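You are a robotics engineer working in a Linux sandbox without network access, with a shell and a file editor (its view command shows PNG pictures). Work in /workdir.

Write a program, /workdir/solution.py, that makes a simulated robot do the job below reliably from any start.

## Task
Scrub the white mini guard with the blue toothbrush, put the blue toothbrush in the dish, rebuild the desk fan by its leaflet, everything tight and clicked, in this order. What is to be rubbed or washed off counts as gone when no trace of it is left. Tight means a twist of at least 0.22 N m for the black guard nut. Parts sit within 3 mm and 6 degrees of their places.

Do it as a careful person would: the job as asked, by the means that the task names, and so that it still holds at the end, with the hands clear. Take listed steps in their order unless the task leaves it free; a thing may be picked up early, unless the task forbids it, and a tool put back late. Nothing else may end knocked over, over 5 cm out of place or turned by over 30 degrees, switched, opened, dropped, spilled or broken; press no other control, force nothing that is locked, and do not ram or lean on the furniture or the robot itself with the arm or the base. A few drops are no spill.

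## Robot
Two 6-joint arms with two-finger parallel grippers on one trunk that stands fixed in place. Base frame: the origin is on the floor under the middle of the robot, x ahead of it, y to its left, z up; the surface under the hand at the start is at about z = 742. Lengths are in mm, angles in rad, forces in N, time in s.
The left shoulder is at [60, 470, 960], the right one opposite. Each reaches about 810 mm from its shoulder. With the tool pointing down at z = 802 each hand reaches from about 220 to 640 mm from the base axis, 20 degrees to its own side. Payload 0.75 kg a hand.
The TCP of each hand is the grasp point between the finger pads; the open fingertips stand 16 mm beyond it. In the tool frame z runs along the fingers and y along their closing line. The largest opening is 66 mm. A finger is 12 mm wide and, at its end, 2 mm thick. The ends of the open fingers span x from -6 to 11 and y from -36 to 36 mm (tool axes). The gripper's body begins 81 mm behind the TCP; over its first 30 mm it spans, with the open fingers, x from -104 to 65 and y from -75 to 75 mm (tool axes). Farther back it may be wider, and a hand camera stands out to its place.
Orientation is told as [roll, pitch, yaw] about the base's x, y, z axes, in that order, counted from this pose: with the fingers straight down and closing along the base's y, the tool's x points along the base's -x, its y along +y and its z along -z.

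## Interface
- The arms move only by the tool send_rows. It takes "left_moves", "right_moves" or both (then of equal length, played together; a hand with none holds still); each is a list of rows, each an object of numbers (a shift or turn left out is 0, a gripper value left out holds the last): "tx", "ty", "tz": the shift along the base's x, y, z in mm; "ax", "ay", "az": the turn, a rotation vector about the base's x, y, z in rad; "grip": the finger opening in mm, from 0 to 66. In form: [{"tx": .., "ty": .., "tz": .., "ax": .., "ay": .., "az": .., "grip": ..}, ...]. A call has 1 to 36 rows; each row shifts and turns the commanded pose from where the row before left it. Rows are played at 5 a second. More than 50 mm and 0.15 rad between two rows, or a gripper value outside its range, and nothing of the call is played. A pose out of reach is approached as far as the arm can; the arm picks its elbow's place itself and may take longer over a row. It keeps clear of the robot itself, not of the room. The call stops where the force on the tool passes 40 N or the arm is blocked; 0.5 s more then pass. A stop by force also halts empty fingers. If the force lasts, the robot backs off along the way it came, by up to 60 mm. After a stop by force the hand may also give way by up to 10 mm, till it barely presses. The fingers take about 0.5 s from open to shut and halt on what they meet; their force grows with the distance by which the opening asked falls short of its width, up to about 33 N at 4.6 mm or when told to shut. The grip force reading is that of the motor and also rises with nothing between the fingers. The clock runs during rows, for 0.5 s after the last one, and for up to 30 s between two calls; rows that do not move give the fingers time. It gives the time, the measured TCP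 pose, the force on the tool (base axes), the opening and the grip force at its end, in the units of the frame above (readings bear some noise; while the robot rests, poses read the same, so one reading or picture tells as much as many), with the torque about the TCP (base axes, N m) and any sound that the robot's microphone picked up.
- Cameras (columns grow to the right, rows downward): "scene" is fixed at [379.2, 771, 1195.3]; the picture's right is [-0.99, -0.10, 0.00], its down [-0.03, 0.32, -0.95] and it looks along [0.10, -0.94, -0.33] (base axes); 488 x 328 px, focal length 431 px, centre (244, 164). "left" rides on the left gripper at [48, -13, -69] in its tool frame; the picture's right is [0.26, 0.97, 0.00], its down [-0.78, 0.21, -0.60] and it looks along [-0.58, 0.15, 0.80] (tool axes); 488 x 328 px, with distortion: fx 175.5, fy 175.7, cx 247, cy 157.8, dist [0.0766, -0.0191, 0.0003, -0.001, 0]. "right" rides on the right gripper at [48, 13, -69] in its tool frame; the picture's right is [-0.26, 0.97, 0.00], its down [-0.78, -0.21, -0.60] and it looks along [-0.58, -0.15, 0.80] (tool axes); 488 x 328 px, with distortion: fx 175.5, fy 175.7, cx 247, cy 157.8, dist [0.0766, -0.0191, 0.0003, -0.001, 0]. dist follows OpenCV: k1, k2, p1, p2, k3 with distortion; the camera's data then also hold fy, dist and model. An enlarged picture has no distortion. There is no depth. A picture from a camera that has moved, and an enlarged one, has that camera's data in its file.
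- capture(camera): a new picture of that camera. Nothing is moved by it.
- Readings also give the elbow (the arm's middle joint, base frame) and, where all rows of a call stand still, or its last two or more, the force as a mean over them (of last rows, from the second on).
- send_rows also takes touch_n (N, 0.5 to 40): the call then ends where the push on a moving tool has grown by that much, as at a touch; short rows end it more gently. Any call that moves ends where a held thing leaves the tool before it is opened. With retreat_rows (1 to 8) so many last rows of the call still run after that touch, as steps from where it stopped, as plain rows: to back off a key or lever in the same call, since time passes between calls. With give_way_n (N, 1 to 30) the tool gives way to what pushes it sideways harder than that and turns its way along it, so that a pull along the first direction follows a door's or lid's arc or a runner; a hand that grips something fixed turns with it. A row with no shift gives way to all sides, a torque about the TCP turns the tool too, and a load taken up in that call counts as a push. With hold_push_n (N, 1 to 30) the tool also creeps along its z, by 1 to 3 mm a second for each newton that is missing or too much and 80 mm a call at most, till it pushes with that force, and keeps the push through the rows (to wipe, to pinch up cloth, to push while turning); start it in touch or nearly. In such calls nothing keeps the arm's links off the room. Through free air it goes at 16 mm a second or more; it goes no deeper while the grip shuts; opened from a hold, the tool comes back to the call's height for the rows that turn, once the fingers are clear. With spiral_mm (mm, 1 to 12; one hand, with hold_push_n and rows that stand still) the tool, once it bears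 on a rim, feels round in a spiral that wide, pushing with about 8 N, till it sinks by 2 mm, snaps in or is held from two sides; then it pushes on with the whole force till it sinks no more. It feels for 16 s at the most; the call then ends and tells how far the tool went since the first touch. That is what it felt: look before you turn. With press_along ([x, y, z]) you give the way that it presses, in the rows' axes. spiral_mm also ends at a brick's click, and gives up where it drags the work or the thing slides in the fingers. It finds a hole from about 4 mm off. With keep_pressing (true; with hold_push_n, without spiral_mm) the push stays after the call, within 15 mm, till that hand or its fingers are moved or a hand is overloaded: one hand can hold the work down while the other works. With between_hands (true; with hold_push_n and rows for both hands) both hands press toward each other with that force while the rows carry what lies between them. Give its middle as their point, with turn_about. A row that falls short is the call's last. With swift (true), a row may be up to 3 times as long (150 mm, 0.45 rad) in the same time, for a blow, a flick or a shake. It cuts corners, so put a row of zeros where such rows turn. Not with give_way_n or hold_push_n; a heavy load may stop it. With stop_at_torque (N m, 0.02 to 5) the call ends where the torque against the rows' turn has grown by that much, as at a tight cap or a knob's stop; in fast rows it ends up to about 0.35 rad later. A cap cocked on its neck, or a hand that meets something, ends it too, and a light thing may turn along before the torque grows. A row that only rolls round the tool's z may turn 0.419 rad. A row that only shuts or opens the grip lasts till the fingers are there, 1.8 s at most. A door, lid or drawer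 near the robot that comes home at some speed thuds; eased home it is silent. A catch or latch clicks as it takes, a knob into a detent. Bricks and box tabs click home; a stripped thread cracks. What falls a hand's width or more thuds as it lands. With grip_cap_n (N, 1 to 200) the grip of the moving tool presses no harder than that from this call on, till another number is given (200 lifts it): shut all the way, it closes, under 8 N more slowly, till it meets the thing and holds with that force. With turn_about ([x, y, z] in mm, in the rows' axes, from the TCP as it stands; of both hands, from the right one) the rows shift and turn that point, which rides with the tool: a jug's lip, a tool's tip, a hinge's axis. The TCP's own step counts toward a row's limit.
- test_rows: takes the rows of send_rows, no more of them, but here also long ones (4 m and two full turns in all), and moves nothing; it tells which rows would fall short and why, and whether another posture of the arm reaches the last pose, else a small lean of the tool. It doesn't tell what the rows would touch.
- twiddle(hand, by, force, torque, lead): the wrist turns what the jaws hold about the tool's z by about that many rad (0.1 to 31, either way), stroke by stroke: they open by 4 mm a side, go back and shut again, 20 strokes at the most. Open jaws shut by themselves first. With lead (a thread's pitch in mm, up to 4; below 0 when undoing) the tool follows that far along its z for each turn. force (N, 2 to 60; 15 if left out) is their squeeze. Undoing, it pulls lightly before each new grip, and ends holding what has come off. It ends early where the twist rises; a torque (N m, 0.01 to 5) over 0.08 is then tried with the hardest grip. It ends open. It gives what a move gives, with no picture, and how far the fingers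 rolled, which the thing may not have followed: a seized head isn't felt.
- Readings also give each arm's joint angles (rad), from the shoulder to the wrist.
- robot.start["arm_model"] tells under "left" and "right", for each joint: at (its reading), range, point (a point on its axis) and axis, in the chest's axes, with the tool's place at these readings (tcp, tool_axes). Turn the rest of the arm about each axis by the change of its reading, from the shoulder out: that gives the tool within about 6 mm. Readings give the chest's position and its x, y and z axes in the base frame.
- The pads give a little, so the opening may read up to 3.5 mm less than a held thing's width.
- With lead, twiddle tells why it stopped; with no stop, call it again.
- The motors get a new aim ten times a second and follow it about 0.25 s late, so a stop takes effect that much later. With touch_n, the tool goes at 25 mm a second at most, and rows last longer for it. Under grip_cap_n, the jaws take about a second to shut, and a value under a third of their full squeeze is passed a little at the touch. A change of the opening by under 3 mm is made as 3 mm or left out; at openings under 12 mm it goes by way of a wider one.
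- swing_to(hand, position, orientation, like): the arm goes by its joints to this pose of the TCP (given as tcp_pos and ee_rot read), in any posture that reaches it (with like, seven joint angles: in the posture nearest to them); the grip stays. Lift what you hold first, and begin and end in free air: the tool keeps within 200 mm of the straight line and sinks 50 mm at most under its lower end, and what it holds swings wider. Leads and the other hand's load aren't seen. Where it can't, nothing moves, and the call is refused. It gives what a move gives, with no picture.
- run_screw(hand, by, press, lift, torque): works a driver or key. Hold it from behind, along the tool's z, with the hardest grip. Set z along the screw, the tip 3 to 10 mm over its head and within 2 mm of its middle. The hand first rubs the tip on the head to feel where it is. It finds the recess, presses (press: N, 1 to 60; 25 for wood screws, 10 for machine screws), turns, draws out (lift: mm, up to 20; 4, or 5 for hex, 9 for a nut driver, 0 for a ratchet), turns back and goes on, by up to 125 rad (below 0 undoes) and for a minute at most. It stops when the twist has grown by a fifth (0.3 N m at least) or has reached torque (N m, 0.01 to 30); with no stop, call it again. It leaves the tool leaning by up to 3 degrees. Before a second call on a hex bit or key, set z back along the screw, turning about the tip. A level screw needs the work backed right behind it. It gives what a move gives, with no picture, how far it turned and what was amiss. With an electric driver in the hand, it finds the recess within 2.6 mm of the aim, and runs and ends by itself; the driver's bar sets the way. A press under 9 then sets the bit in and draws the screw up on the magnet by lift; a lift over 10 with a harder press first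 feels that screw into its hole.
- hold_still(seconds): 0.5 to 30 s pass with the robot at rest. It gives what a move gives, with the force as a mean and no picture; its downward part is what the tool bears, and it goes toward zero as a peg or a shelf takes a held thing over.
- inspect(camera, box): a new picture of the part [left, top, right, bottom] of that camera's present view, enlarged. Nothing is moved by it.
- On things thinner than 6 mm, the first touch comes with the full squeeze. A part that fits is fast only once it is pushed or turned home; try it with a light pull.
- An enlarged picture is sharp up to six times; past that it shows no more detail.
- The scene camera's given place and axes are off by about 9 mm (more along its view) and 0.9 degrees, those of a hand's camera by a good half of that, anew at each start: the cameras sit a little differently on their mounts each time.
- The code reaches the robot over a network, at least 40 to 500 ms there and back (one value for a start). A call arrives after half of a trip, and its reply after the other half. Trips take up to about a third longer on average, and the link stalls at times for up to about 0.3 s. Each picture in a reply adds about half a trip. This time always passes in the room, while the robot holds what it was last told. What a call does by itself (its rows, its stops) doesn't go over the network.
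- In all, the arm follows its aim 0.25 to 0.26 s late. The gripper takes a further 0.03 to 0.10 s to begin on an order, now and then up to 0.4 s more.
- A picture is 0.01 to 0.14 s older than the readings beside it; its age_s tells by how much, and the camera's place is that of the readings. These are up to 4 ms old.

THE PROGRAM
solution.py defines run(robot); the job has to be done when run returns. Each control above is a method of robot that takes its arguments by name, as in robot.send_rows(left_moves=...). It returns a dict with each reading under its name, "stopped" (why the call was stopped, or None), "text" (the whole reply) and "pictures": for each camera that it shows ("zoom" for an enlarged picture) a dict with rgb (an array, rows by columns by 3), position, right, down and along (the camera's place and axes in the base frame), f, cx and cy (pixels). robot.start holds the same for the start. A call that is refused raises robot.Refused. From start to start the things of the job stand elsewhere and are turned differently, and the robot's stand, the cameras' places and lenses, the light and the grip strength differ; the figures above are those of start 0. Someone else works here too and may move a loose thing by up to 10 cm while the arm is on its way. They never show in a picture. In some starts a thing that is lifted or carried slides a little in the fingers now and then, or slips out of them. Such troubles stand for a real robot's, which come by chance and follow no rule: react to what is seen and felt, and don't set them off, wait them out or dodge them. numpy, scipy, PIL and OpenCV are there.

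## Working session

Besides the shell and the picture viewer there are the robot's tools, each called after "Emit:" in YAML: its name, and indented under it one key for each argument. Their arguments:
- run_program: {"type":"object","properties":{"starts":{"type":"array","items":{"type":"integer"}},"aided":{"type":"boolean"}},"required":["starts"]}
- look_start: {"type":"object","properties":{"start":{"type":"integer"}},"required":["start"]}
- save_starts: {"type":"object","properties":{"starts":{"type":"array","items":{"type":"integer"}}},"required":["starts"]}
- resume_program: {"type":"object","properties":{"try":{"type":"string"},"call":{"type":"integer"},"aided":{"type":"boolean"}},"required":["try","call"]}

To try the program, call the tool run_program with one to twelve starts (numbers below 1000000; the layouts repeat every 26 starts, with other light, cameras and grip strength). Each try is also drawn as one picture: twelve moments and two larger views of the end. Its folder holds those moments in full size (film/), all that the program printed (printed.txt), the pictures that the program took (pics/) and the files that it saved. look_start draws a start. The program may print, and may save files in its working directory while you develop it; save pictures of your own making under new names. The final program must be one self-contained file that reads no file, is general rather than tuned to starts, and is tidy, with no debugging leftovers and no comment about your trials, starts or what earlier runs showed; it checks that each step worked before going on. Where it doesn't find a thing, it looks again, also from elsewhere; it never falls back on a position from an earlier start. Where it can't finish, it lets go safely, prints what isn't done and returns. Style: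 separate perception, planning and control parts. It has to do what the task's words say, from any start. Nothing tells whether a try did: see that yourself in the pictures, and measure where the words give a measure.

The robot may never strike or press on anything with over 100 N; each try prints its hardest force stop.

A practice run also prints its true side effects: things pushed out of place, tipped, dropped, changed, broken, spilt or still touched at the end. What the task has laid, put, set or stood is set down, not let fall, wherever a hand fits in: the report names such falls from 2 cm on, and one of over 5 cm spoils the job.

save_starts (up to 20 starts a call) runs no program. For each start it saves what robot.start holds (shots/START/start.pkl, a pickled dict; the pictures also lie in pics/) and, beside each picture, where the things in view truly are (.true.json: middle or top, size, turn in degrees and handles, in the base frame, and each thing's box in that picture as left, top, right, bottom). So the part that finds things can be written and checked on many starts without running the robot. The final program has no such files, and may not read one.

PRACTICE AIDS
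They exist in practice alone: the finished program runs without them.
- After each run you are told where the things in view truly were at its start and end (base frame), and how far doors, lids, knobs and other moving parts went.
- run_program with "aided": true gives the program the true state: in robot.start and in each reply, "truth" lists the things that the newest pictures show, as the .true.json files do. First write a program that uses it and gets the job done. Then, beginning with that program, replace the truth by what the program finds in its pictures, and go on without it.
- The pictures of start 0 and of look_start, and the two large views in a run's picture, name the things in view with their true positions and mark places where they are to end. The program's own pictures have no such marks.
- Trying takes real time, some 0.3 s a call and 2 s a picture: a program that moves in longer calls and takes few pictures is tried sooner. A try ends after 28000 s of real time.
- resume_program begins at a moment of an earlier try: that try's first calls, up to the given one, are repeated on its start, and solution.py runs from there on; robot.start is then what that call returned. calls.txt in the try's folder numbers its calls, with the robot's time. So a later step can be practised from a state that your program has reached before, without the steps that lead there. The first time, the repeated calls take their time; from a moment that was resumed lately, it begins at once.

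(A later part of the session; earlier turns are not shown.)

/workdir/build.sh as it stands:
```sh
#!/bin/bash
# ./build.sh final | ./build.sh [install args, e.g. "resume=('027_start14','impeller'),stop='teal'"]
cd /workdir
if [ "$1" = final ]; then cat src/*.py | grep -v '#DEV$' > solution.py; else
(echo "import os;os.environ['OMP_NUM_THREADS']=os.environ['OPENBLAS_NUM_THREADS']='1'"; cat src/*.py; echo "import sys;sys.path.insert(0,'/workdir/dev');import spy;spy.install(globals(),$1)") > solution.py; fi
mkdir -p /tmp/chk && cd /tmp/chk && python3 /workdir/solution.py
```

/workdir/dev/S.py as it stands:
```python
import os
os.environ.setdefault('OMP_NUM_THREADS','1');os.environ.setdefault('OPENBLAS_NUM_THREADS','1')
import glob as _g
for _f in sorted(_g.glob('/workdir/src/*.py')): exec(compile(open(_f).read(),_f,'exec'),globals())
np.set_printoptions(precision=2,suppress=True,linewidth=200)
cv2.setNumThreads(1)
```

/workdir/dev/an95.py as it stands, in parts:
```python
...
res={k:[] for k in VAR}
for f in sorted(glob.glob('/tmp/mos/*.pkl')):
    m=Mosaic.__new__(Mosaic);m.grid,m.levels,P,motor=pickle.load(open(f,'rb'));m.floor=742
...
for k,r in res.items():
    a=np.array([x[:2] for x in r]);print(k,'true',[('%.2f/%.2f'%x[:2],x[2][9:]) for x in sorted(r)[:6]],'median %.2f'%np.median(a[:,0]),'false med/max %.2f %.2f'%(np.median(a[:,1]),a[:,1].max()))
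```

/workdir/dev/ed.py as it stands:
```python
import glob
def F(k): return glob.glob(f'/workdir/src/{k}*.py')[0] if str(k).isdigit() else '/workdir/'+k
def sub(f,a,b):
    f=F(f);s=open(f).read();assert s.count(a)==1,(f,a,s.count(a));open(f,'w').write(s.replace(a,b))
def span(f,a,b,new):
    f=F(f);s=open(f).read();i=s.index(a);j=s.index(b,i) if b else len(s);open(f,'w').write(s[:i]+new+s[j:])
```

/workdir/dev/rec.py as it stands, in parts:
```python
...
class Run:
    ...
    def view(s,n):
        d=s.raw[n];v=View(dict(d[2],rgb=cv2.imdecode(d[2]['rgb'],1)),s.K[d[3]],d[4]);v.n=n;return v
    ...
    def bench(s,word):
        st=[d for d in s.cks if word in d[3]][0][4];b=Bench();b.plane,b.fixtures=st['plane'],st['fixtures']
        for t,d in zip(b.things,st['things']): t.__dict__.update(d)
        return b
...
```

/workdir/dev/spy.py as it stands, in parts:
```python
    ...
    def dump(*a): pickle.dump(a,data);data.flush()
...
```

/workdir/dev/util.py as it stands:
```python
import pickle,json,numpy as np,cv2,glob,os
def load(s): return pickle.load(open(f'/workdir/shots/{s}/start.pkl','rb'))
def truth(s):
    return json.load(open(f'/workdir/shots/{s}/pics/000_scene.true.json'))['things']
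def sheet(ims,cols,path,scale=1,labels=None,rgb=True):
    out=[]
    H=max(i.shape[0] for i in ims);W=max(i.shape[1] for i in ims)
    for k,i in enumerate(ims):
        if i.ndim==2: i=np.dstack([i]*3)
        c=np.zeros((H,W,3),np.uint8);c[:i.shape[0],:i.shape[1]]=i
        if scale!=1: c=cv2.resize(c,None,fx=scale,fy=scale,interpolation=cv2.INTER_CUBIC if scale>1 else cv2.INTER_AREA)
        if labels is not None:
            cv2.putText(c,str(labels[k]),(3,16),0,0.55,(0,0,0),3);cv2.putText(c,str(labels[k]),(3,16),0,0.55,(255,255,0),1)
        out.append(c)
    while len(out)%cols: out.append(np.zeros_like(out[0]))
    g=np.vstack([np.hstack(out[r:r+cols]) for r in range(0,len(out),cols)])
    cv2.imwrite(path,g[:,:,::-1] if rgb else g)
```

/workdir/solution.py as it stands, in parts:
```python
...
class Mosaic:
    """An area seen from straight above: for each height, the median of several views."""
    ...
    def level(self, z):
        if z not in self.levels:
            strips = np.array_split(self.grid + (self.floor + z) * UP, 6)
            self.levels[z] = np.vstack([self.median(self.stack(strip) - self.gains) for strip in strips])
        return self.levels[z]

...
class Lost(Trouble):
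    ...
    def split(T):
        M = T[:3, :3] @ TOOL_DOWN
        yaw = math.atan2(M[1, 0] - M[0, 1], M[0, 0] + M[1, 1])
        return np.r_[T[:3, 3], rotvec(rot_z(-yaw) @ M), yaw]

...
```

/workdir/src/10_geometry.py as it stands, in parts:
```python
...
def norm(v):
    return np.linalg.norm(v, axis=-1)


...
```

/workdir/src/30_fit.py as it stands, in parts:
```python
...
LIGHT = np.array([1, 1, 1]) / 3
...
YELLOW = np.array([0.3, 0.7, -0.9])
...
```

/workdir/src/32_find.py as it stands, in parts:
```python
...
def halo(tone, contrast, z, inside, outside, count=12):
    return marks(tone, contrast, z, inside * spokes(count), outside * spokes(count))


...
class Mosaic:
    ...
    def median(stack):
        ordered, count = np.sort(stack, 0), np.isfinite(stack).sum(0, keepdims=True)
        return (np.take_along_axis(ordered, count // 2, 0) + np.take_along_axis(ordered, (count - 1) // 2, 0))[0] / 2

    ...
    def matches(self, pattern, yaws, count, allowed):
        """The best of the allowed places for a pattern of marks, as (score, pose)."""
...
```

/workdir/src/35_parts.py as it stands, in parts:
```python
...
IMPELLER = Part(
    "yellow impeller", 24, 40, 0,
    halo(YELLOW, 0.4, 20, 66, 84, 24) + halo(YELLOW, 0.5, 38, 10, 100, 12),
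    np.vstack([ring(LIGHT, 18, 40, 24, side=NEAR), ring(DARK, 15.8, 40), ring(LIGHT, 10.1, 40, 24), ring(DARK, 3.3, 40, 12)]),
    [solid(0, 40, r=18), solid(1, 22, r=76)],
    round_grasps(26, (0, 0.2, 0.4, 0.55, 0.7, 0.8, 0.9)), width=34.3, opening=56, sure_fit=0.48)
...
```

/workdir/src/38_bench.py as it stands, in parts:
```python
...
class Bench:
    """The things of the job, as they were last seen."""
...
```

```bash
cd /workdir; sed -n 1,196p src/60_arm.py; sed -n 212,225p src/60_arm.py; sed -n 243,265p src/60_arm.py
```

```text
# ======================================================================
# Control: the arms
# ======================================================================

class Link:
    """The robot, its newest readings and the sounds that it has heard."""

    MAX_ROWS = 36

    def __init__(self, robot):
        self.robot = robot
        self.readings = robot.start
        self.sounds = []

    def call(self, name, **arguments):
        try:
            reply = getattr(self.robot, name)(**arguments)
        except self.robot.Refused as refusal:
            raise Trouble(f"the robot refused {name}: {refusal}") from refusal
        if "left_tcp_pos" in reply:
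            self.readings = reply
        if reply.get("heard"):
            self.sounds.append(str(reply["heard"]))
        return reply

    def play(self, aims, rest=0, **options):
        """Sends each arm through its commanded poses; returns why that was stopped, or None."""
        rows = {arm: arm.rows(poses) for arm, poses in aims.items()}
        count = max(map(len, rows.values())) + rest
        for queue in rows.values():
            queue += [(queue[-1][0], {})] * (count - len(queue))
        for first in range(0, count, self.MAX_ROWS):
            batch = {arm: queue[first:first + self.MAX_ROWS] for arm, queue in rows.items()}
            moves = {f"{arm.side}_moves": [row for _, row in queue] for arm, queue in batch.items()}
            stopped = self.call("send_rows", **moves, **options)["stopped"]
            for arm, queue in batch.items():
                arm.note_command(queue[-1][0], stopped)
            if stopped:
                return stopped
        return None


def eased(count):
    """Shares of a way, one for each row, that start and end gently."""
    u = (np.arange(count) + 1) / count
    return 0.4 * u + 0.6 * u * u * (3 - 2 * u)


class Arm:
    """Moves one hand in true poses, making up for its joints' sag and friction."""

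    STIFFNESS = np.array([43.0, 265.0, 227.0, 78.0, 37.0, 10.4])
    STEADY_BOX = [70, 0, 418, 234]

    def __init__(self, link, side):
        self.link, self.side = link, side
        self.kin = Kinematics(side)
        self.lens = Lens(link.robot.start["pictures"][side])
        self.parking = pose(tool_rotation(0), [300, -450 * self.kin.sign, 1010])
        self.command = None
        self.adrift = True
        self.lead = np.zeros(6)
        self.load = None
        self.grasp = None

    def reading(self, name):
        return self.link.readings[f"{self.side}_{name}"]

    @property
    def read_pose(self):
        return pose(Rotation.from_euler("xyz", self.reading("ee_rot")).as_matrix() @ TOOL_DOWN, self.reading("tcp_pos"))

    @property
    def joints(self):
        return self.kin.joints(self.read_pose) + self.kin.joint_error

    @property
    def pose(self):
        return self.kin.forward(self.joints)

    @property
    def opening(self):
        return self.reading("gripper_width")

    @property
    def has_lost_load(self):
        return self.load is not None and self.opening < 0.4 * self.load.part.width

    @property
    def points(self):
        """Points on the hand and on what it holds, in the tool frame."""
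        points = hand_points(round(self.opening))
        return points if self.load is None else np.vstack([points, apply(inverse(self.grasp), outline(self.load.part.solids))])

    def sag_and_band(self, q):
        """Middle and half width of the range by which a joint's aim leads it without moving it."""
        tool, points, axes = self.kin.chain(q)
        masses = (0.8 * (points[1] + 0.7 * (points[2] - points[1])) + 0.75 * (points[2] + 0.62 * (points[3] - points[2]))
                  + 0.85 * (points[3] + 75 * tool[:3, 2]) - 2.4 * points[1])
        torque = np.cross(masses, -9.81 * UP) @ axes[1] / 1000
        return np.array([0, -2.8 * torque, -6, 0, 0, 0]) / 1000, np.array([2, 2 * abs(torque) + 0.5, 8, 3, 4, 2]) / 1000

    def anchor(self):
        """Gives the arm an aim that is known to the program, where it stands."""
        q = self.kin.joints(self.read_pose)
        aim = self.kin.forward(q + self.sag_and_band(q)[0])
        self.link.call("swing_to", hand=self.side, position=aim[:3, 3].tolist(), like=list(self.reading("joint angles")),
                       orientation=Rotation.from_matrix(aim[:3, :3] @ TOOL_DOWN).as_euler("xyz").tolist())
        self.command, self.adrift = aim, False

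    def note_command(self, aim, stopped):
        """After a stop the arm's aim is only roughly known, until it is anchored again."""
        self.command = self.read_pose if stopped else aim
        self.adrift = self.adrift or bool(stopped)

    def review_command(self):
        """Near its full reach the robot leaves part of a stretch undone; in free air the elbow shows how much."""
        q, aim, wrist = self.kin.joints(self.read_pose), self.kin.joints(self.command), self.kin.wrist(self.command)
        sag, band = self.sag_and_band(q)
        aim[2] = q[2] + sag[2] + np.clip(aim[2] - q[2] - sag[2], -1.4 * band[2], 1.4 * band[2])
        if norm(wrist) > 560:
            self.command = shifted(self.command, wrist * (norm(self.kin.wrist(self.kin.forward(aim))) / norm(wrist) - 1))

    def aims(self, joint_path):
        """Commanded poses that take the arm through these true joint angles."""
        out, before = [], self.joints
        for q in joint_path:
            sag, band = self.sag_and_band(q)
            self.lead = np.clip(self.lead + (q - before) / 0.001, -1, 1)
            out.append(self.kin.forward(q - self.kin.joint_error + sag + 0.7 * band * self.lead))
            before = q
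        return out

    def rows(self, aims):
        out, before = [], self.command
        for aim in aims:
            for T in between(before, aim, 48.0, 0.145):
                step = as_played(difference(T, before))
                before = nudged(before, step)
                out.append((before, as_row(step)))
        return out

    def send(self, aims, rest=0):
        if self.has_lost_load:
            raise Trouble(f"the {self.load.part.name} has slipped out of the fingers")
        stopped = self.link.play({self: aims}, rest)
        if stopped:
            raise Trouble(f"the {self.side} hand was stopped: {stopped}")

    def follow(self, path, speed):
        """Goes along closely spaced poses, at `speed` mm a row."""
        joints = np.array([self.kin.joints(T) for T in path])
        if np.abs(np.diff(joints, axis=0)).max() > 1.2:
            raise Trouble(f"the {self.side} wrist would have to flip")
        steps = np.maximum(norm(np.diff([T[:3, 3] for T in path], axis=0)), 230 * np.abs(np.diff(joints, axis=0)).max(1))
        way = np.r_[0, np.cumsum(steps)]
        stations = way[-1] * eased(math.ceil(way[-1] / speed) + 1)
        self.send(self.aims(np.column_stack([np.interp(stations, way, q) for q in joints.T])))
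        if not is_near(self.pose, path[-1], 45):
            self.adrift = True
            raise Trouble(f"the {self.side} hand has fallen short")

    def line(self, T, speed=12.0):
        self.follow([self.pose] + [within_reach(self.kin, P, 3) for P in between(self.pose, T, 8, 0.05)], speed)

    def settle(self, T, tolerance=0.5):
        """Eases the hand onto a pose nearby, against its joints' friction; the height matters least."""
        scale = np.array([1, 1, 0.5, 60, 60, 60])
        for slack in tolerance * np.linspace(1, 2.8, 12):
            if not is_near(T, self.pose, 28):
                raise Trouble(f"the {self.side} hand has not got to its place")
            self.review_command()
            error = difference(T, self.pose)
            if norm((error * scale)[:3]) < slack and norm(error[3:]) < 0.024 * slack:
                return
            q = self.joints
            sag, band = self.sag_and_band(q)
            J = self.kin.jacobian(q) * scale[:, None]
            damping = np.diag([120, 60, 60, 10, 10, 10]) * (1.0 if norm((error * scale)[:3]) < 2.5 else 0.2)
            step = np.linalg.solve(J.T @ J + damping ** 2, J.T @ (error * scale))
            lead = self.kin.joints(self.command) + self.kin.joint_error - q - sag
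            way = np.sign(step) * (np.abs(step) * norm(J.T) > 0.15)
            lead = np.where(way != 0, way * np.clip(way * lead + 0.08 * band, 0.55 * band, 2 * band) + step, 0.7 * lead)
            self.lead = np.clip(lead / band, -1, 1)
            self.send([self.kin.forward(q + sag + lead - self.kin.joint_error)])

    def reach(self, T, speed=8.0, tolerance=0.5):
        self.line(T, speed)
        self.settle(within_reach(self.kin, T, 4.5), tolerance)

    def circle(self, T, radius):
        """Aims the hand once round a pose, on a level circle."""
        poses = [shifted(T, radius * way) for way in spokes(10)] + [T]
        self.send(self.aims([self.kin.joints(within_reach(self.kin, P, 3)) for P in poses]))

    def relax(self):
            felt = self.reading("ft_force")
            if done() or felt[2] > limit or norm(felt) > max(35, limit) or norm(difference(self.pose, start)[:3]) > 5:
                break
            self.send([self.kin.forward(aim + force * (0.65 * pushed + 0.43 * lowered))])
        self.relax()

    def roll(self, angle, step, **options):
        """Turns the hand about its fingers' axis; returns why that was stopped, or None."""
        count = math.ceil(abs(angle) / step) or 1
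        twist = as_played(np.r_[0, 0, 0, angle / count * self.command[:3, 2]])
        stopped = self.link.call("send_rows", **{f"{self.side}_moves": [as_row(twist)] * count}, **options)["stopped"]
        self.note_command(nudged(self.command, count * twist), stopped)
        return stopped

    def enlarged(self, box):
        return View(self.link.call("inspect", camera=self.side, box=box)["pictures"]["zoom"], self.kin, self.opening)

    def close_up(self, point, radius):
        """An enlarged picture of what lies within the radius of a point."""
        ahead = apply(inverse(self.pose @ self.kin.mount), point)
        across = unit(np.cross([0, 1, 0], ahead))
        down = unit(np.cross(ahead, across))
        pixels = self.lens.project(ahead + radius * np.array([across, -across, down, -down]))
        low = np.clip(pixels.min(0), 0, self.lens.size - 60)
        high = np.clip(pixels.max(0), low + 55, self.lens.size)
        return self.enlarged([int(v) for v in (*low, *high)])


def as_played(twist):
    """A row's twist, rounded as the robot rounds it."""
    return np.r_[twist[:3].round(1), twist[3:].round(4)]


def as_row(twist):
    return dict(zip(("tx", "ty", "tz", "ax", "ay", "az"), twist.tolist()))
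```

```bash
cd /workdir; ./build.sh "stop='scrub',troubles=3"; mkdir -p /tmp/mos; cd dev; cat > an92.py <<'E'
"""caches survey mosaics with the things' places"""
from rec import *
import glob,pickle,time
seen=set()
for d in sorted(glob.glob('/workdir/runs/%s*/data.pkl'%(sys.argv[1:]+[''])[0]))[::-1]:
    run=d.split('/')[-2];st=run.split('_')[1]
    if st in seen: continue
    try:
        R=Run(run)
        ns=[n for n in R.raw if n<=76 and R.raw[n][2]['f']<200]
        if len(ns)<28: continue
        B=R.bench('scrub');seen.add(st)
        m=Mosaic([R.view(n) for n in ns],*B.AREA,742,B.behind_motor)
        for z in {k.z for t in B.things for k in t.part.pattern}: m.level(z)
        pickle.dump((m.grid,m.levels,[t.pose for t in B.things]),open('/tmp/mos/%s.pkl'%run,'wb'))
    except Exception as e: pass
print(len(seen))
E
(python3 an92.py > /tmp/o92 2>&1 &)
```

```text
(no output)
```

Emit:
run_program:
  starts: [284]

```text
start 284: the program ran to its end; ended at 68 s after 76 calls; force stops 0; side effects: none; picture: runs/076_start284/film.png
truly, at the start (base frame, mm): blue toothbrush middle [501.0, -244.0, 759.0], turned -180.0 degrees; white mini guard middle [397.0, 166.0, 769.0], turned 80.0 degrees; dish top [325.0, -121.0, 746.0], turned -90.0 degrees; teal front guard middle [675.0, -111.0, 765.0], turned -180.0 degrees; black guard nut middle [579.0, 225.0, 749.0], turned 87.0 degrees; yellow impeller middle [687.0, 176.0, 762.0], turned 96.0 degrees; orange rim cap middle [608.0, 297.0, 750.0], turned -112.0 degrees; orange rim cap middle [503.0, -3.0, 750.0], turned -61.0 degrees; dish middle [325.0, -121.0, 748.0], turned -90.0 degrees; yellow shaft cap middle [368.0, 351.0, 753.0], turned 90.0 degrees; brass thumb nut middle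 [315.0, 350.0, 749.0], turned 90.0 degrees; front motor shield middle [450.0, 381.0, 756.0], turned -90.0 degrees; white thermal fuse middle [368.0, 406.0, 754.0], turned -90.0 degrees; brush rest middle [472.0, -244.0, 752.0], turned -90.0 degrees; rotor middle [565.0, 371.0, 820.0], turned 90.0 degrees; brass thumb nut middle [315.0, 402.0, 749.0], turned 90.0 degrees
truly, at the end (base frame, mm): blue toothbrush middle [501.0, -244.0, 759.0], turned -180.0 degrees; white mini guard middle [397.0, 166.0, 769.0], turned 80.0 degrees; dish top [325.0, -121.0, 746.0], turned -90.0 degrees; teal front guard middle [675.0, -111.0, 765.0], turned -180.0 degrees; black guard nut middle [579.0, 225.0, 749.0], turned 87.0 degrees; yellow impeller middle [687.0, 176.0, 762.0], turned 96.0 degrees; orange rim cap middle [608.0, 297.0, 750.0], turned -112.0 degrees; orange rim cap middle [503.0, -3.0, 750.0], turned -61.0 degrees; brass thumb nut middle [315.0, 454.0, 749.0], turned 90.0 degrees; black capacitor middle [377.0, 468.0, 757.0], turned -90.0 degrees; brass thumb nut middle [315.0, 402.0, 749.0], turned 90.0 degrees; brass thumb nut middle [315.0, 506.0, 749.0], turned 90.0 degrees; white thermal fuse middle [368.0, 406.0, 754.0], turned -90.0 degrees; brass thumb nut middle [315.0, 350.0, 749.0], turned 90.0 degrees; yellow shaft cap middle [368.0, 351.0, 753.0], turned 90.0 degrees; brown plug middle [475.0, -479.0, 770.0], turned 90.0 degrees
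```

```bash
cd /workdir/dev; cut -c1-120 ../runs/076_start284/trace.txt | grep "yellow\|!!\|cal"; while pgrep -f an92.py >/dev/null; do sleep 5; done; cat /tmp/o92; python3 an92.py 076; cat > an101.py <<'E'
"""pattern scores of each thing at its place, and their rank"""
from rec import *
import glob,pickle
res={}
for f in sorted(glob.glob('/tmp/mos/*.pkl')):
    m=Mosaic.__new__(Mosaic);m.grid,m.levels,P=pickle.load(open(f,'rb'));m.floor=742
    B=Bench();B.motor.pose=P[0]
    for t,T in zip(B.things,P):
        if t.part is not IMPELLER and len(sys.argv)>1: continue
        ms=m.matches(t.part.pattern,t.part.yaws,12,B.on_mat)
        k=[i for i,(s,G) in enumerate(ms) if norm((G-T)[:2,3])<22]
        res.setdefault(t.part.name,[]).append((ms[k[0]][0] if k else 0,k[0] if k else -1,norm((ms[k[0]][1]-T)[:2,3]) if k else 99,f[9:-4].replace('_start','_')))
for k,r in res.items(): print(k,'median %.2f'%np.median([x[0] for x in r]),*['%.2f#%d(%.0fmm)%s'%x for x in sorted(r)[:4]],'| maxrank',max(x[1] for x in r),'off',np.sort([x[2] for x in r])[-4:].round())
E
python3 an101.py
```

```text
76 68 cal 0.41 [ 24.9   0.9   0.  -53.4 -28.9  16.1  -2.6   2.    3.5] [-26.2  -3.5  -0.3  48.6  10.9 -26.4   1.1   1.6 
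76 68   fit yellow best_match 0.23/0.4 at [665.6 176.1 742.4] d -4.4 1.1 0.4 /0 -1 -0
76 68   fit yellow best_match 0.86/0.4 at [689.  168.4 742. ] d 1.5 -1.6 -0.0 /-1 4 0
26
1
motor median 0.97 0.92#0(1mm)056_111 0.92#0(1mm)074_241 0.92#0(1mm)069_198 0.94#0(1mm)067_184 | maxrank 0 off [2. 2. 2. 3.]
white mini guard median 0.83 0.78#0(2mm)056_111 0.80#0(2mm)057_137 0.80#0(2mm)074_241 0.80#0(0mm)056_104 | maxrank 0 off [2. 2. 2. 2.]
teal front guard median 0.80 0.67#0(3mm)056_111 0.70#0(1mm)057_137 0.71#0(3mm)074_147 0.72#0(1mm)056_108 | maxrank 0 off [2. 2. 3. 3.]
yellow impeller median 0.79 0.52#0(20mm)076_284 0.63#0(5mm)069_198 0.69#0(5mm)074_241 0.72#0(2mm)056_111 | maxrank 0 off [ 5.  5.  5. 20.]
blue toothbrush median 0.86 0.83#0(2mm)071_213 0.83#0(3mm)041_44 0.84#0(3mm)058_122 0.84#0(1mm)041_41 | maxrank 0 off [4. 4. 4. 4.]
dish median 0.96 0.91#0(10mm)069_195 0.92#0(8mm)057_115 0.92#0(6mm)069_198 0.93#0(3mm)040_40 | maxrank 0 off [ 7.  8.  8. 10.]
black guard nut median 0.89 0.62#0(7mm)069_198 0.77#0(6mm)062_161 0.78#0(6mm)058_122 0.79#0(5mm)071_213 | maxrank 0 off [7. 7. 7. 8.]
orange rim cap median 0.97 0.84#1(2mm)068_190 0.89#1(3mm)074_147 0.90#1(2mm)039_43 0.90#1(2mm)056_108 | maxrank 1 off [5. 6. 7. 7.]
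```

```bash
cd /workdir/dev; python3 - <<'E'
from rec import *
import pickle
ims=[]
for r in ('076_start284','069_start198','074_start241'):
    g,L,P=pickle.load(open(f'/tmp/mos/{r}.pkl','rb'));i,j=((P[3][:2,3]-g[0,0,:2])/2.5).round().astype(int)
    for z in (20,38):
        c=np.nan_to_num(L[z][i-48:i+48,j-48:j+48]);ims.append(cv2.resize(np.clip(np.exp(c)-10,0,255).astype(np.uint8),None,fx=2.5,fy=2.5))
        x=c@YELLOW;ims.append(cv2.resize(np.dstack([np.clip((x-np.median(x))*200+100,0,255).astype(np.uint8)]*3),None,fx=2.5,fy=2.5))
sheet(ims,4,'/workdir/v/a.png')
E
```

```text
(no output)
```

View /workdir/v/a.png

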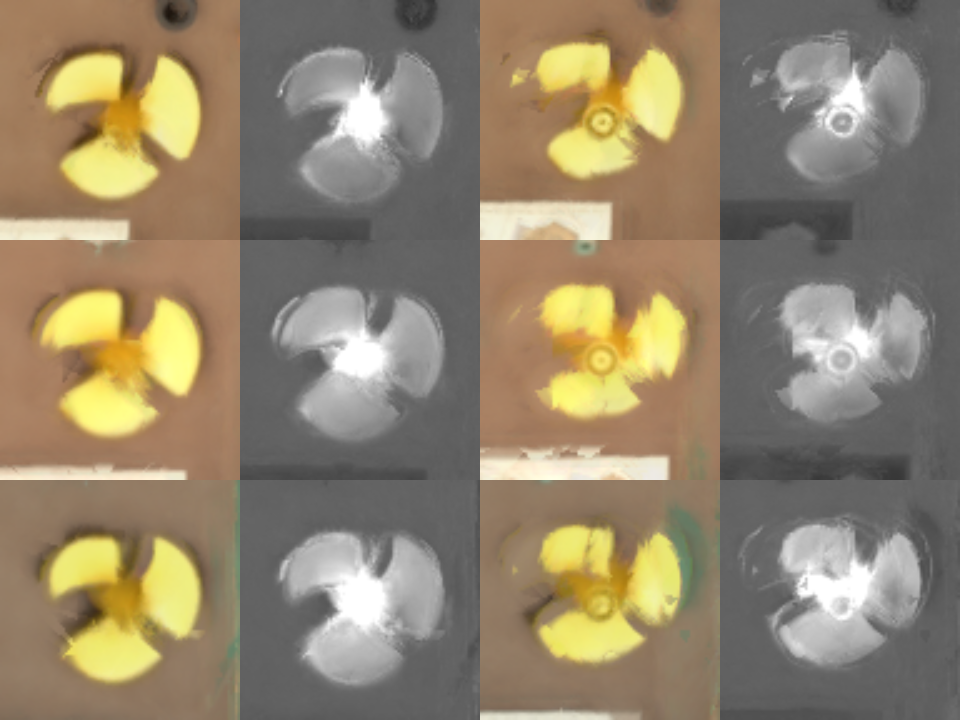

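```bash
cd /workdir/dev; cat > an102.py <<'E'
from rec import *
import glob,pickle
Y2=YELLOW+LIGHT/2
VAR={'old':IMPELLER.pattern,
'low':halo(YELLOW,.25,20,66,84,24)+halo(YELLOW,.25,38,10,100,12),
'bright':halo(Y2,.5,20,66,84,24)+halo(Y2,.5,38,10,100,12),
'bright2':halo(Y2,.5,20,68,82,24)+halo(YELLOW,.25,38,13,100,12),
'bright3':halo(Y2,.5,20,66,84,24)+halo(YELLOW,.25,38,10,100,12)}
res={k:[] for k in VAR}
for f in sorted(glob.glob('/tmp/mos/*.pkl')):
    m=Mosaic.__new__(Mosaic);m.grid,m.levels,P=pickle.load(open(f,'rb'));m.floor=742
    B=Bench();B.motor.pose=P[0]
    for k,p in VAR.items():
        ms=m.matches(p,[0.],12,B.on_mat);d=[norm((G-P[3])[:2,3]) for s,G in ms]
        res[k].append((ms[0][0],d[0],max([s for (s,G),x in zip(ms,d) if x>60]+[0])))
for k,r in res.items():
    a=np.array(r);print(k,np.sort(a[:,0])[[0,1,2,13]].round(2).tolist(),np.sort(a[:,1])[[13,-3,-2,-1]].round(1).tolist(),a[:,2].max().round(2))
E
python3 an102.py
```

```text
old [0.52, 0.63, 0.69, 0.79] [2.9, 5.4, 5.4, 20.1] 0.49
low [0.64, 0.76, 0.79, 0.85] [3.4, 5.4, 7.1, 13.3] 0.58
bright [0.71, 0.76, 0.79, 0.82] [2.5, 4.5, 5.1, 5.7] 0.5
bright2 [0.67, 0.72, 0.75, 0.79] [2.0, 3.3, 4.7, 5.3] 0.5
bright3 [0.72, 0.76, 0.79, 0.82] [2.5, 4.5, 4.5, 5.1] 0.51
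```

```bash
cd /workdir/dev; cat > /tmp/e.py <<'E'
from ed import *
sub(35,"halo(YELLOW, 0.4, 20, 66, 84, 24) + halo(YELLOW, 0.5, 38, 10, 100, 12),","halo(YELLOW + LIGHT / 2, 0.5, 20, 66, 84, 24) + halo(YELLOW, 0.25, 38, 10, 100, 12),")
E
python3 - < /tmp/e.py; ls ../shots | tr '\n' ' '; ls ../shots/1 ../shots/1/pics 2>/dev/null
```

```text
0 1 10 11 12 13 14 15 16 17 18 19 2 20 21 22 23 24 25 26 27 28 29 3 30 31 32 33 34 35 36 37 38 39 4 5 6 7 8 9 ../shots/1:
pics
start.pkl

../shots/1/pics:
000_left.json
000_left.png
000_left.true.json
000_right.json
000_right.png
000_right.true.json
000_scene.json
000_scene.png
000_scene.true.json
```

Emit:
save_starts:
  starts: [1000,1001,1002,1003,1004,1005,1006,1007,1008,1009,1010,1011,1012,1013,1014,1015,1016,1017,1018,1019]

```text
shots/1000: start.pkl, pics/000_scene.true.json, pics/000_right.true.json, pics/000_left.true.json
shots/1001: start.pkl, pics/000_scene.true.json, pics/000_right.true.json, pics/000_left.true.json
shots/1002: start.pkl, pics/000_scene.true.json, pics/000_right.true.json, pics/000_left.true.json
shots/1003: start.pkl, pics/000_scene.true.json, pics/000_right.true.json, pics/000_left.true.json
shots/1004: start.pkl, pics/000_scene.true.json, pics/000_right.true.json, pics/000_left.true.json
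shots/1005: start.pkl, pics/000_scene.true.json, pics/000_right.true.json, pics/000_left.true.json
shots/1006: start.pkl, pics/000_scene.true.json, pics/000_right.true.json, pics/000_left.true.json
shots/1007: start.pkl, pics/000_scene.true.json, pics/000_right.true.json, pics/000_left.true.json
shots/1008: start.pkl, pics/000_scene.true.json, pics/000_right.true.json, pics/000_left.true.json
shots/1009: start.pkl, pics/000_scene.true.json, pics/000_right.true.json, pics/000_left.true.json
shots/1010: start.pkl, pics/000_scene.true.json, pics/000_right.true.json, pics/000_left.true.json
shots/1011: start.pkl, pics/000_scene.true.json, pics/000_right.true.json, pics/000_left.true.json
shots/1012: start.pkl, pics/000_scene.true.json, pics/000_right.true.json, pics/000_left.true.json
shots/1013: start.pkl, pics/000_scene.true.json, pics/000_right.true.json, pics/000_left.true.json
shots/1014: start.pkl, pics/000_scene.true.json, pics/000_right.true.json, pics/000_left.true.json
shots/1015: start.pkl, pics/000_scene.true.json, pics/000_right.true.json, pics/000_left.true.json
shots/1016: start.pkl, pics/000_scene.true.json, pics/000_right.true.json, pics/000_left.true.json
shots/1017: start.pkl, pics/000_scene.true.json, pics/000_right.true.json, pics/000_left.true.json
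shots/1018: start.pkl, pics/000_scene.true.json, pics/000_right.true.json, pics/000_left.true.json
shots/1019: start.pkl, pics/000_scene.true.json, pics/000_right.true.json, pics/000_left.true.json
```

Emit:
save_starts:
  starts: [1020,1021,1022,1023,1024,1025,1026,1027,1028,1029,1030,1031,1032,1033,1034,1035,1036,1037,1038,1039]

```text
shots/1020: start.pkl, pics/000_scene.true.json, pics/000_right.true.json, pics/000_left.true.json
shots/1021: start.pkl, pics/000_scene.true.json, pics/000_right.true.json, pics/000_left.true.json
shots/1022: start.pkl, pics/000_scene.true.json, pics/000_right.true.json, pics/000_left.true.json
shots/1023: start.pkl, pics/000_scene.true.json, pics/000_right.true.json, pics/000_left.true.json
shots/1024: start.pkl, pics/000_scene.true.json, pics/000_right.true.json, pics/000_left.true.json
shots/1025: start.pkl, pics/000_scene.true.json, pics/000_right.true.json, pics/000_left.true.json
shots/1026: start.pkl, pics/000_scene.true.json, pics/000_right.true.json, pics/000_left.true.json
shots/1027: start.pkl, pics/000_scene.true.json, pics/000_right.true.json, pics/000_left.true.json
shots/1028: start.pkl, pics/000_scene.true.json, pics/000_right.true.json, pics/000_left.true.json
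shots/1029: start.pkl, pics/000_scene.true.json, pics/000_right.true.json, pics/000_left.true.json
shots/1030: start.pkl, pics/000_scene.true.json, pics/000_right.true.json, pics/000_left.true.json
shots/1031: start.pkl, pics/000_scene.true.json, pics/000_right.true.json, pics/000_left.true.json
shots/1032: start.pkl, pics/000_scene.true.json, pics/000_right.true.json, pics/000_left.true.json
shots/1033: start.pkl, pics/000_scene.true.json, pics/000_right.true.json, pics/000_left.true.json
shots/1034: start.pkl, pics/000_scene.true.json, pics/000_right.true.json, pics/000_left.true.json
shots/1035: start.pkl, pics/000_scene.true.json, pics/000_right.true.json, pics/000_left.true.json
shots/1036: start.pkl, pics/000_scene.true.json, pics/000_right.true.json, pics/000_left.true.json
shots/1037: start.pkl, pics/000_scene.true.json, pics/000_right.true.json, pics/000_left.true.json
shots/1038: start.pkl, pics/000_scene.true.json, pics/000_right.true.json, pics/000_left.true.json
shots/1039: start.pkl, pics/000_scene.true.json, pics/000_right.true.json, pics/000_left.true.json
```

Emit:
save_starts:
  starts: [1040,1041,1042,1043,1044,1045,1046,1047,1048,1049,1050,1051,1052,1053,1054,1055,1056,1057,1058,1059]

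```text
shots/1040: start.pkl, pics/000_scene.true.json, pics/000_right.true.json, pics/000_left.true.json
shots/1041: start.pkl, pics/000_scene.true.json, pics/000_right.true.json, pics/000_left.true.json
shots/1042: start.pkl, pics/000_scene.true.json, pics/000_right.true.json, pics/000_left.true.json
shots/1043: start.pkl, pics/000_scene.true.json, pics/000_right.true.json, pics/000_left.true.json
shots/1044: start.pkl, pics/000_scene.true.json, pics/000_right.true.json, pics/000_left.true.json
shots/1045: start.pkl, pics/000_scene.true.json, pics/000_right.true.json, pics/000_left.true.json
shots/1046: start.pkl, pics/000_scene.true.json, pics/000_right.true.json, pics/000_left.true.json
shots/1047: start.pkl, pics/000_scene.true.json, pics/000_right.true.json, pics/000_left.true.json
shots/1048: start.pkl, pics/000_scene.true.json, pics/000_right.true.json, pics/000_left.true.json
shots/1049: start.pkl, pics/000_scene.true.json, pics/000_right.true.json, pics/000_left.true.json
shots/1050: start.pkl, pics/000_scene.true.json, pics/000_right.true.json, pics/000_left.true.json
shots/1051: start.pkl, pics/000_scene.true.json, pics/000_right.true.json, pics/000_left.true.json
shots/1052: start.pkl, pics/000_scene.true.json, pics/000_right.true.json, pics/000_left.true.json
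shots/1053: start.pkl, pics/000_scene.true.json, pics/000_right.true.json, pics/000_left.true.json
shots/1054: start.pkl, pics/000_scene.true.json, pics/000_right.true.json, pics/000_left.true.json
shots/1055: start.pkl, pics/000_scene.true.json, pics/000_right.true.json, pics/000_left.true.json
shots/1056: start.pkl, pics/000_scene.true.json, pics/000_right.true.json, pics/000_left.true.json
shots/1057: start.pkl, pics/000_scene.true.json, pics/000_right.true.json, pics/000_left.true.json
shots/1058: start.pkl, pics/000_scene.true.json, pics/000_right.true.json, pics/000_left.true.json
shots/1059: start.pkl, pics/000_scene.true.json, pics/000_right.true.json, pics/000_left.true.json
```

Emit:
save_starts:
  starts: [1060,1061,1062,1063,1064,1065,1066,1067,1068,1069,1070,1071,1072,1073,1074,1075,1076,1077,1078,1079]

```text
shots/1060: start.pkl, pics/000_scene.true.json, pics/000_right.true.json, pics/000_left.true.json
shots/1061: start.pkl, pics/000_scene.true.json, pics/000_right.true.json, pics/000_left.true.json
shots/1062: start.pkl, pics/000_scene.true.json, pics/000_right.true.json, pics/000_left.true.json
shots/1063: start.pkl, pics/000_scene.true.json, pics/000_right.true.json, pics/000_left.true.json
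shots/1064: start.pkl, pics/000_scene.true.json, pics/000_right.true.json, pics/000_left.true.json
shots/1065: start.pkl, pics/000_scene.true.json, pics/000_right.true.json, pics/000_left.true.json
shots/1066: start.pkl, pics/000_scene.true.json, pics/000_right.true.json, pics/000_left.true.json
shots/1067: start.pkl, pics/000_scene.true.json, pics/000_right.true.json, pics/000_left.true.json
shots/1068: start.pkl, pics/000_scene.true.json, pics/000_right.true.json, pics/000_left.true.json
shots/1069: start.pkl, pics/000_scene.true.json, pics/000_right.true.json, pics/000_left.true.json
shots/1070: start.pkl, pics/000_scene.true.json, pics/000_right.true.json, pics/000_left.true.json
shots/1071: start.pkl, pics/000_scene.true.json, pics/000_right.true.json, pics/000_left.true.json
shots/1072: start.pkl, pics/000_scene.true.json, pics/000_right.true.json, pics/000_left.true.json
shots/1073: start.pkl, pics/000_scene.true.json, pics/000_right.true.json, pics/000_left.true.json
shots/1074: start.pkl, pics/000_scene.true.json, pics/000_right.true.json, pics/000_left.true.json
shots/1075: start.pkl, pics/000_scene.true.json, pics/000_right.true.json, pics/000_left.true.json
shots/1076: start.pkl, pics/000_scene.true.json, pics/000_right.true.json, pics/000_left.true.json
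shots/1077: start.pkl, pics/000_scene.true.json, pics/000_right.true.json, pics/000_left.true.json
shots/1078: start.pkl, pics/000_scene.true.json, pics/000_right.true.json, pics/000_left.true.json
shots/1079: start.pkl, pics/000_scene.true.json, pics/000_right.true.json, pics/000_left.true.json
```

Emit:
save_starts:
  starts: [1080,1081,1082,1083,1084,1085,1086,1087,1088,1089,1090,1091,1092,1093,1094,1095,1096,134,284,69]

```text
shots/1080: start.pkl, pics/000_scene.true.json, pics/000_right.true.json, pics/000_left.true.json
shots/1081: start.pkl, pics/000_scene.true.json, pics/000_right.true.json, pics/000_left.true.json
shots/1082: start.pkl, pics/000_scene.true.json, pics/000_right.true.json, pics/000_left.true.json
shots/1083: start.pkl, pics/000_scene.true.json, pics/000_right.true.json, pics/000_left.true.json
shots/1084: start.pkl, pics/000_scene.true.json, pics/000_right.true.json, pics/000_left.true.json
shots/1085: start.pkl, pics/000_scene.true.json, pics/000_right.true.json, pics/000_left.true.json
shots/1086: start.pkl, pics/000_scene.true.json, pics/000_right.true.json, pics/000_left.true.json
shots/1087: start.pkl, pics/000_scene.true.json, pics/000_right.true.json, pics/000_left.true.json
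shots/1088: start.pkl, pics/000_scene.true.json, pics/000_right.true.json, pics/000_left.true.json
shots/1089: start.pkl, pics/000_scene.true.json, pics/000_right.true.json, pics/000_left.true.json
shots/1090: start.pkl, pics/000_scene.true.json, pics/000_right.true.json, pics/000_left.true.json
shots/1091: start.pkl, pics/000_scene.true.json, pics/000_right.true.json, pics/000_left.true.json
shots/1092: start.pkl, pics/000_scene.true.json, pics/000_right.true.json, pics/000_left.true.json
shots/1093: start.pkl, pics/000_scene.true.json, pics/000_right.true.json, pics/000_left.true.json
shots/1094: start.pkl, pics/000_scene.true.json, pics/000_right.true.json, pics/000_left.true.json
shots/1095: start.pkl, pics/000_scene.true.json, pics/000_right.true.json, pics/000_left.true.json
shots/1096: start.pkl, pics/000_scene.true.json, pics/000_right.true.json, pics/000_left.true.json
shots/134: start.pkl, pics/000_scene.true.json, pics/000_right.true.json, pics/000_left.true.json
shots/284: start.pkl, pics/000_scene.true.json, pics/000_right.true.json, pics/000_left.true.json
shots/69: start.pkl, pics/000_scene.true.json, pics/000_right.true.json, pics/000_left.true.json
```

```bash
cd /workdir/dev; cat > an103.py <<'E'
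"""light and camera statistics of saved starts"""
from rec import *
import glob,pickle
rows={}
for d in glob.glob('/workdir/shots/*'):
    s=int(d.split('/')[-1])
    if s<60: continue
    P=pickle.load(open(d+'/start.pkl','rb'))['pictures'];r=[]
    for c in ('left','right'):
        im=P[c]['rgb'];L=np.log(im.astype(np.float32)+10);g=im.mean(2).astype(np.float32);m=g>60
        hp=g-cv2.GaussianBlur(g,(0,0),1);hp2=cv2.GaussianBlur(g,(0,0),1.5)-cv2.GaussianBlur(g,(0,0),3)
        r.append([np.median(g[m]),np.median((L[...,0]-L[...,2])[m]),np.median((L[...,1]-(L[...,0]+L[...,2])/2)[m]),np.median(np.abs(hp[m])),np.percentile(np.abs(hp),99)/np.percentile(np.abs(hp2),99),(im[...,0]>250).mean()])
    rows[s]=np.array(r)
S_=sorted(rows);A=np.array([rows[s] for s in S_])
for k,name in enumerate(('bright','warm','green','noise','sharp','clipped')):
    lo,hi=A[:,:,k].min(1),A[:,:,k].max(1)
    print(name,'med %.2f'%np.median(A[:,:,k]),'low',*['%d:%.2f'%(S_[i],lo[i]) for i in np.argsort(lo)[:4]],'high',*['%d:%.2f'%(S_[i],hi[i]) for i in np.argsort(-hi)[:5]],'| ref',*['%d:%s'%(s,rows[s][:,k].round(2).tolist()) for s in (134,284,69)])
E
python3 an103.py | sed 's/0000[0-9]*//g; s/9999[0-9]*//g'
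```

```text
bright med 124.17 low 1007:86.67 1084:90.00 1093:93.67 1022:95.00 high 1008:176.00 1035:167.33 1058:164.00 1086:160.67 1037:159.00 | ref 134:[142.33, 150.67] 284:[120.33, 132.0] 69:[124.0, 142.0]
warm med 0.25 low 1060:0.05 1064:0.07 1096:0.09 1078:0.09 high 1076:0.51 284:0.48 1006:0.45 1037:0.45 1003:0.42 | ref 134:[0.26, 0.36] 284:[0.26, 0.48] 69:[0.13, 0.3]
green med 0.03 low 1064:-0.01 1000:-0.01 1061:0.01 1054:0.01 high 1045:0.08 1006:0.06 1014:0.06 1018:0.06 1079:0.06 | ref 134:[0.03, 0.03] 284:[0.05, 0.04] 69:[0.05, 0.03]
noise med 1.26 low 1032:0.56 1014:0.57 1066:0.60 1058:0.61 high 1074:2.03 1067:1.98 1000:1.94 1080:1.93 1053:1.93 | ref 134:[1.33, 0.96] 284:[1.35, 1.24] 69:[1.9, 0.92]
sharp med 1.03 low 1049:0.53 1082:0.55 1009:0.56 1034:0.57 high 1040:1.75 1059:1.69 1043:1.65 1038:1.63 1024:1.60 | ref 134:[0.91, 0.94] 284:[0.97, 1.49] 69:[0.79, 0.62]
clipped med 0.01 low 1002:0.00 1001:0.00 1007:0.00 1006:0.00 high 1008:0.18 1035:0.17 1031:0.16 1016:0.13 134:0.13 | ref 134:[0.13, 0.07] 284:[0.04, 0.02] 69:[0.07, 0.05]
```

```bash
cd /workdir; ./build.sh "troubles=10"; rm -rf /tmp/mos
```

```text
(no output)
```

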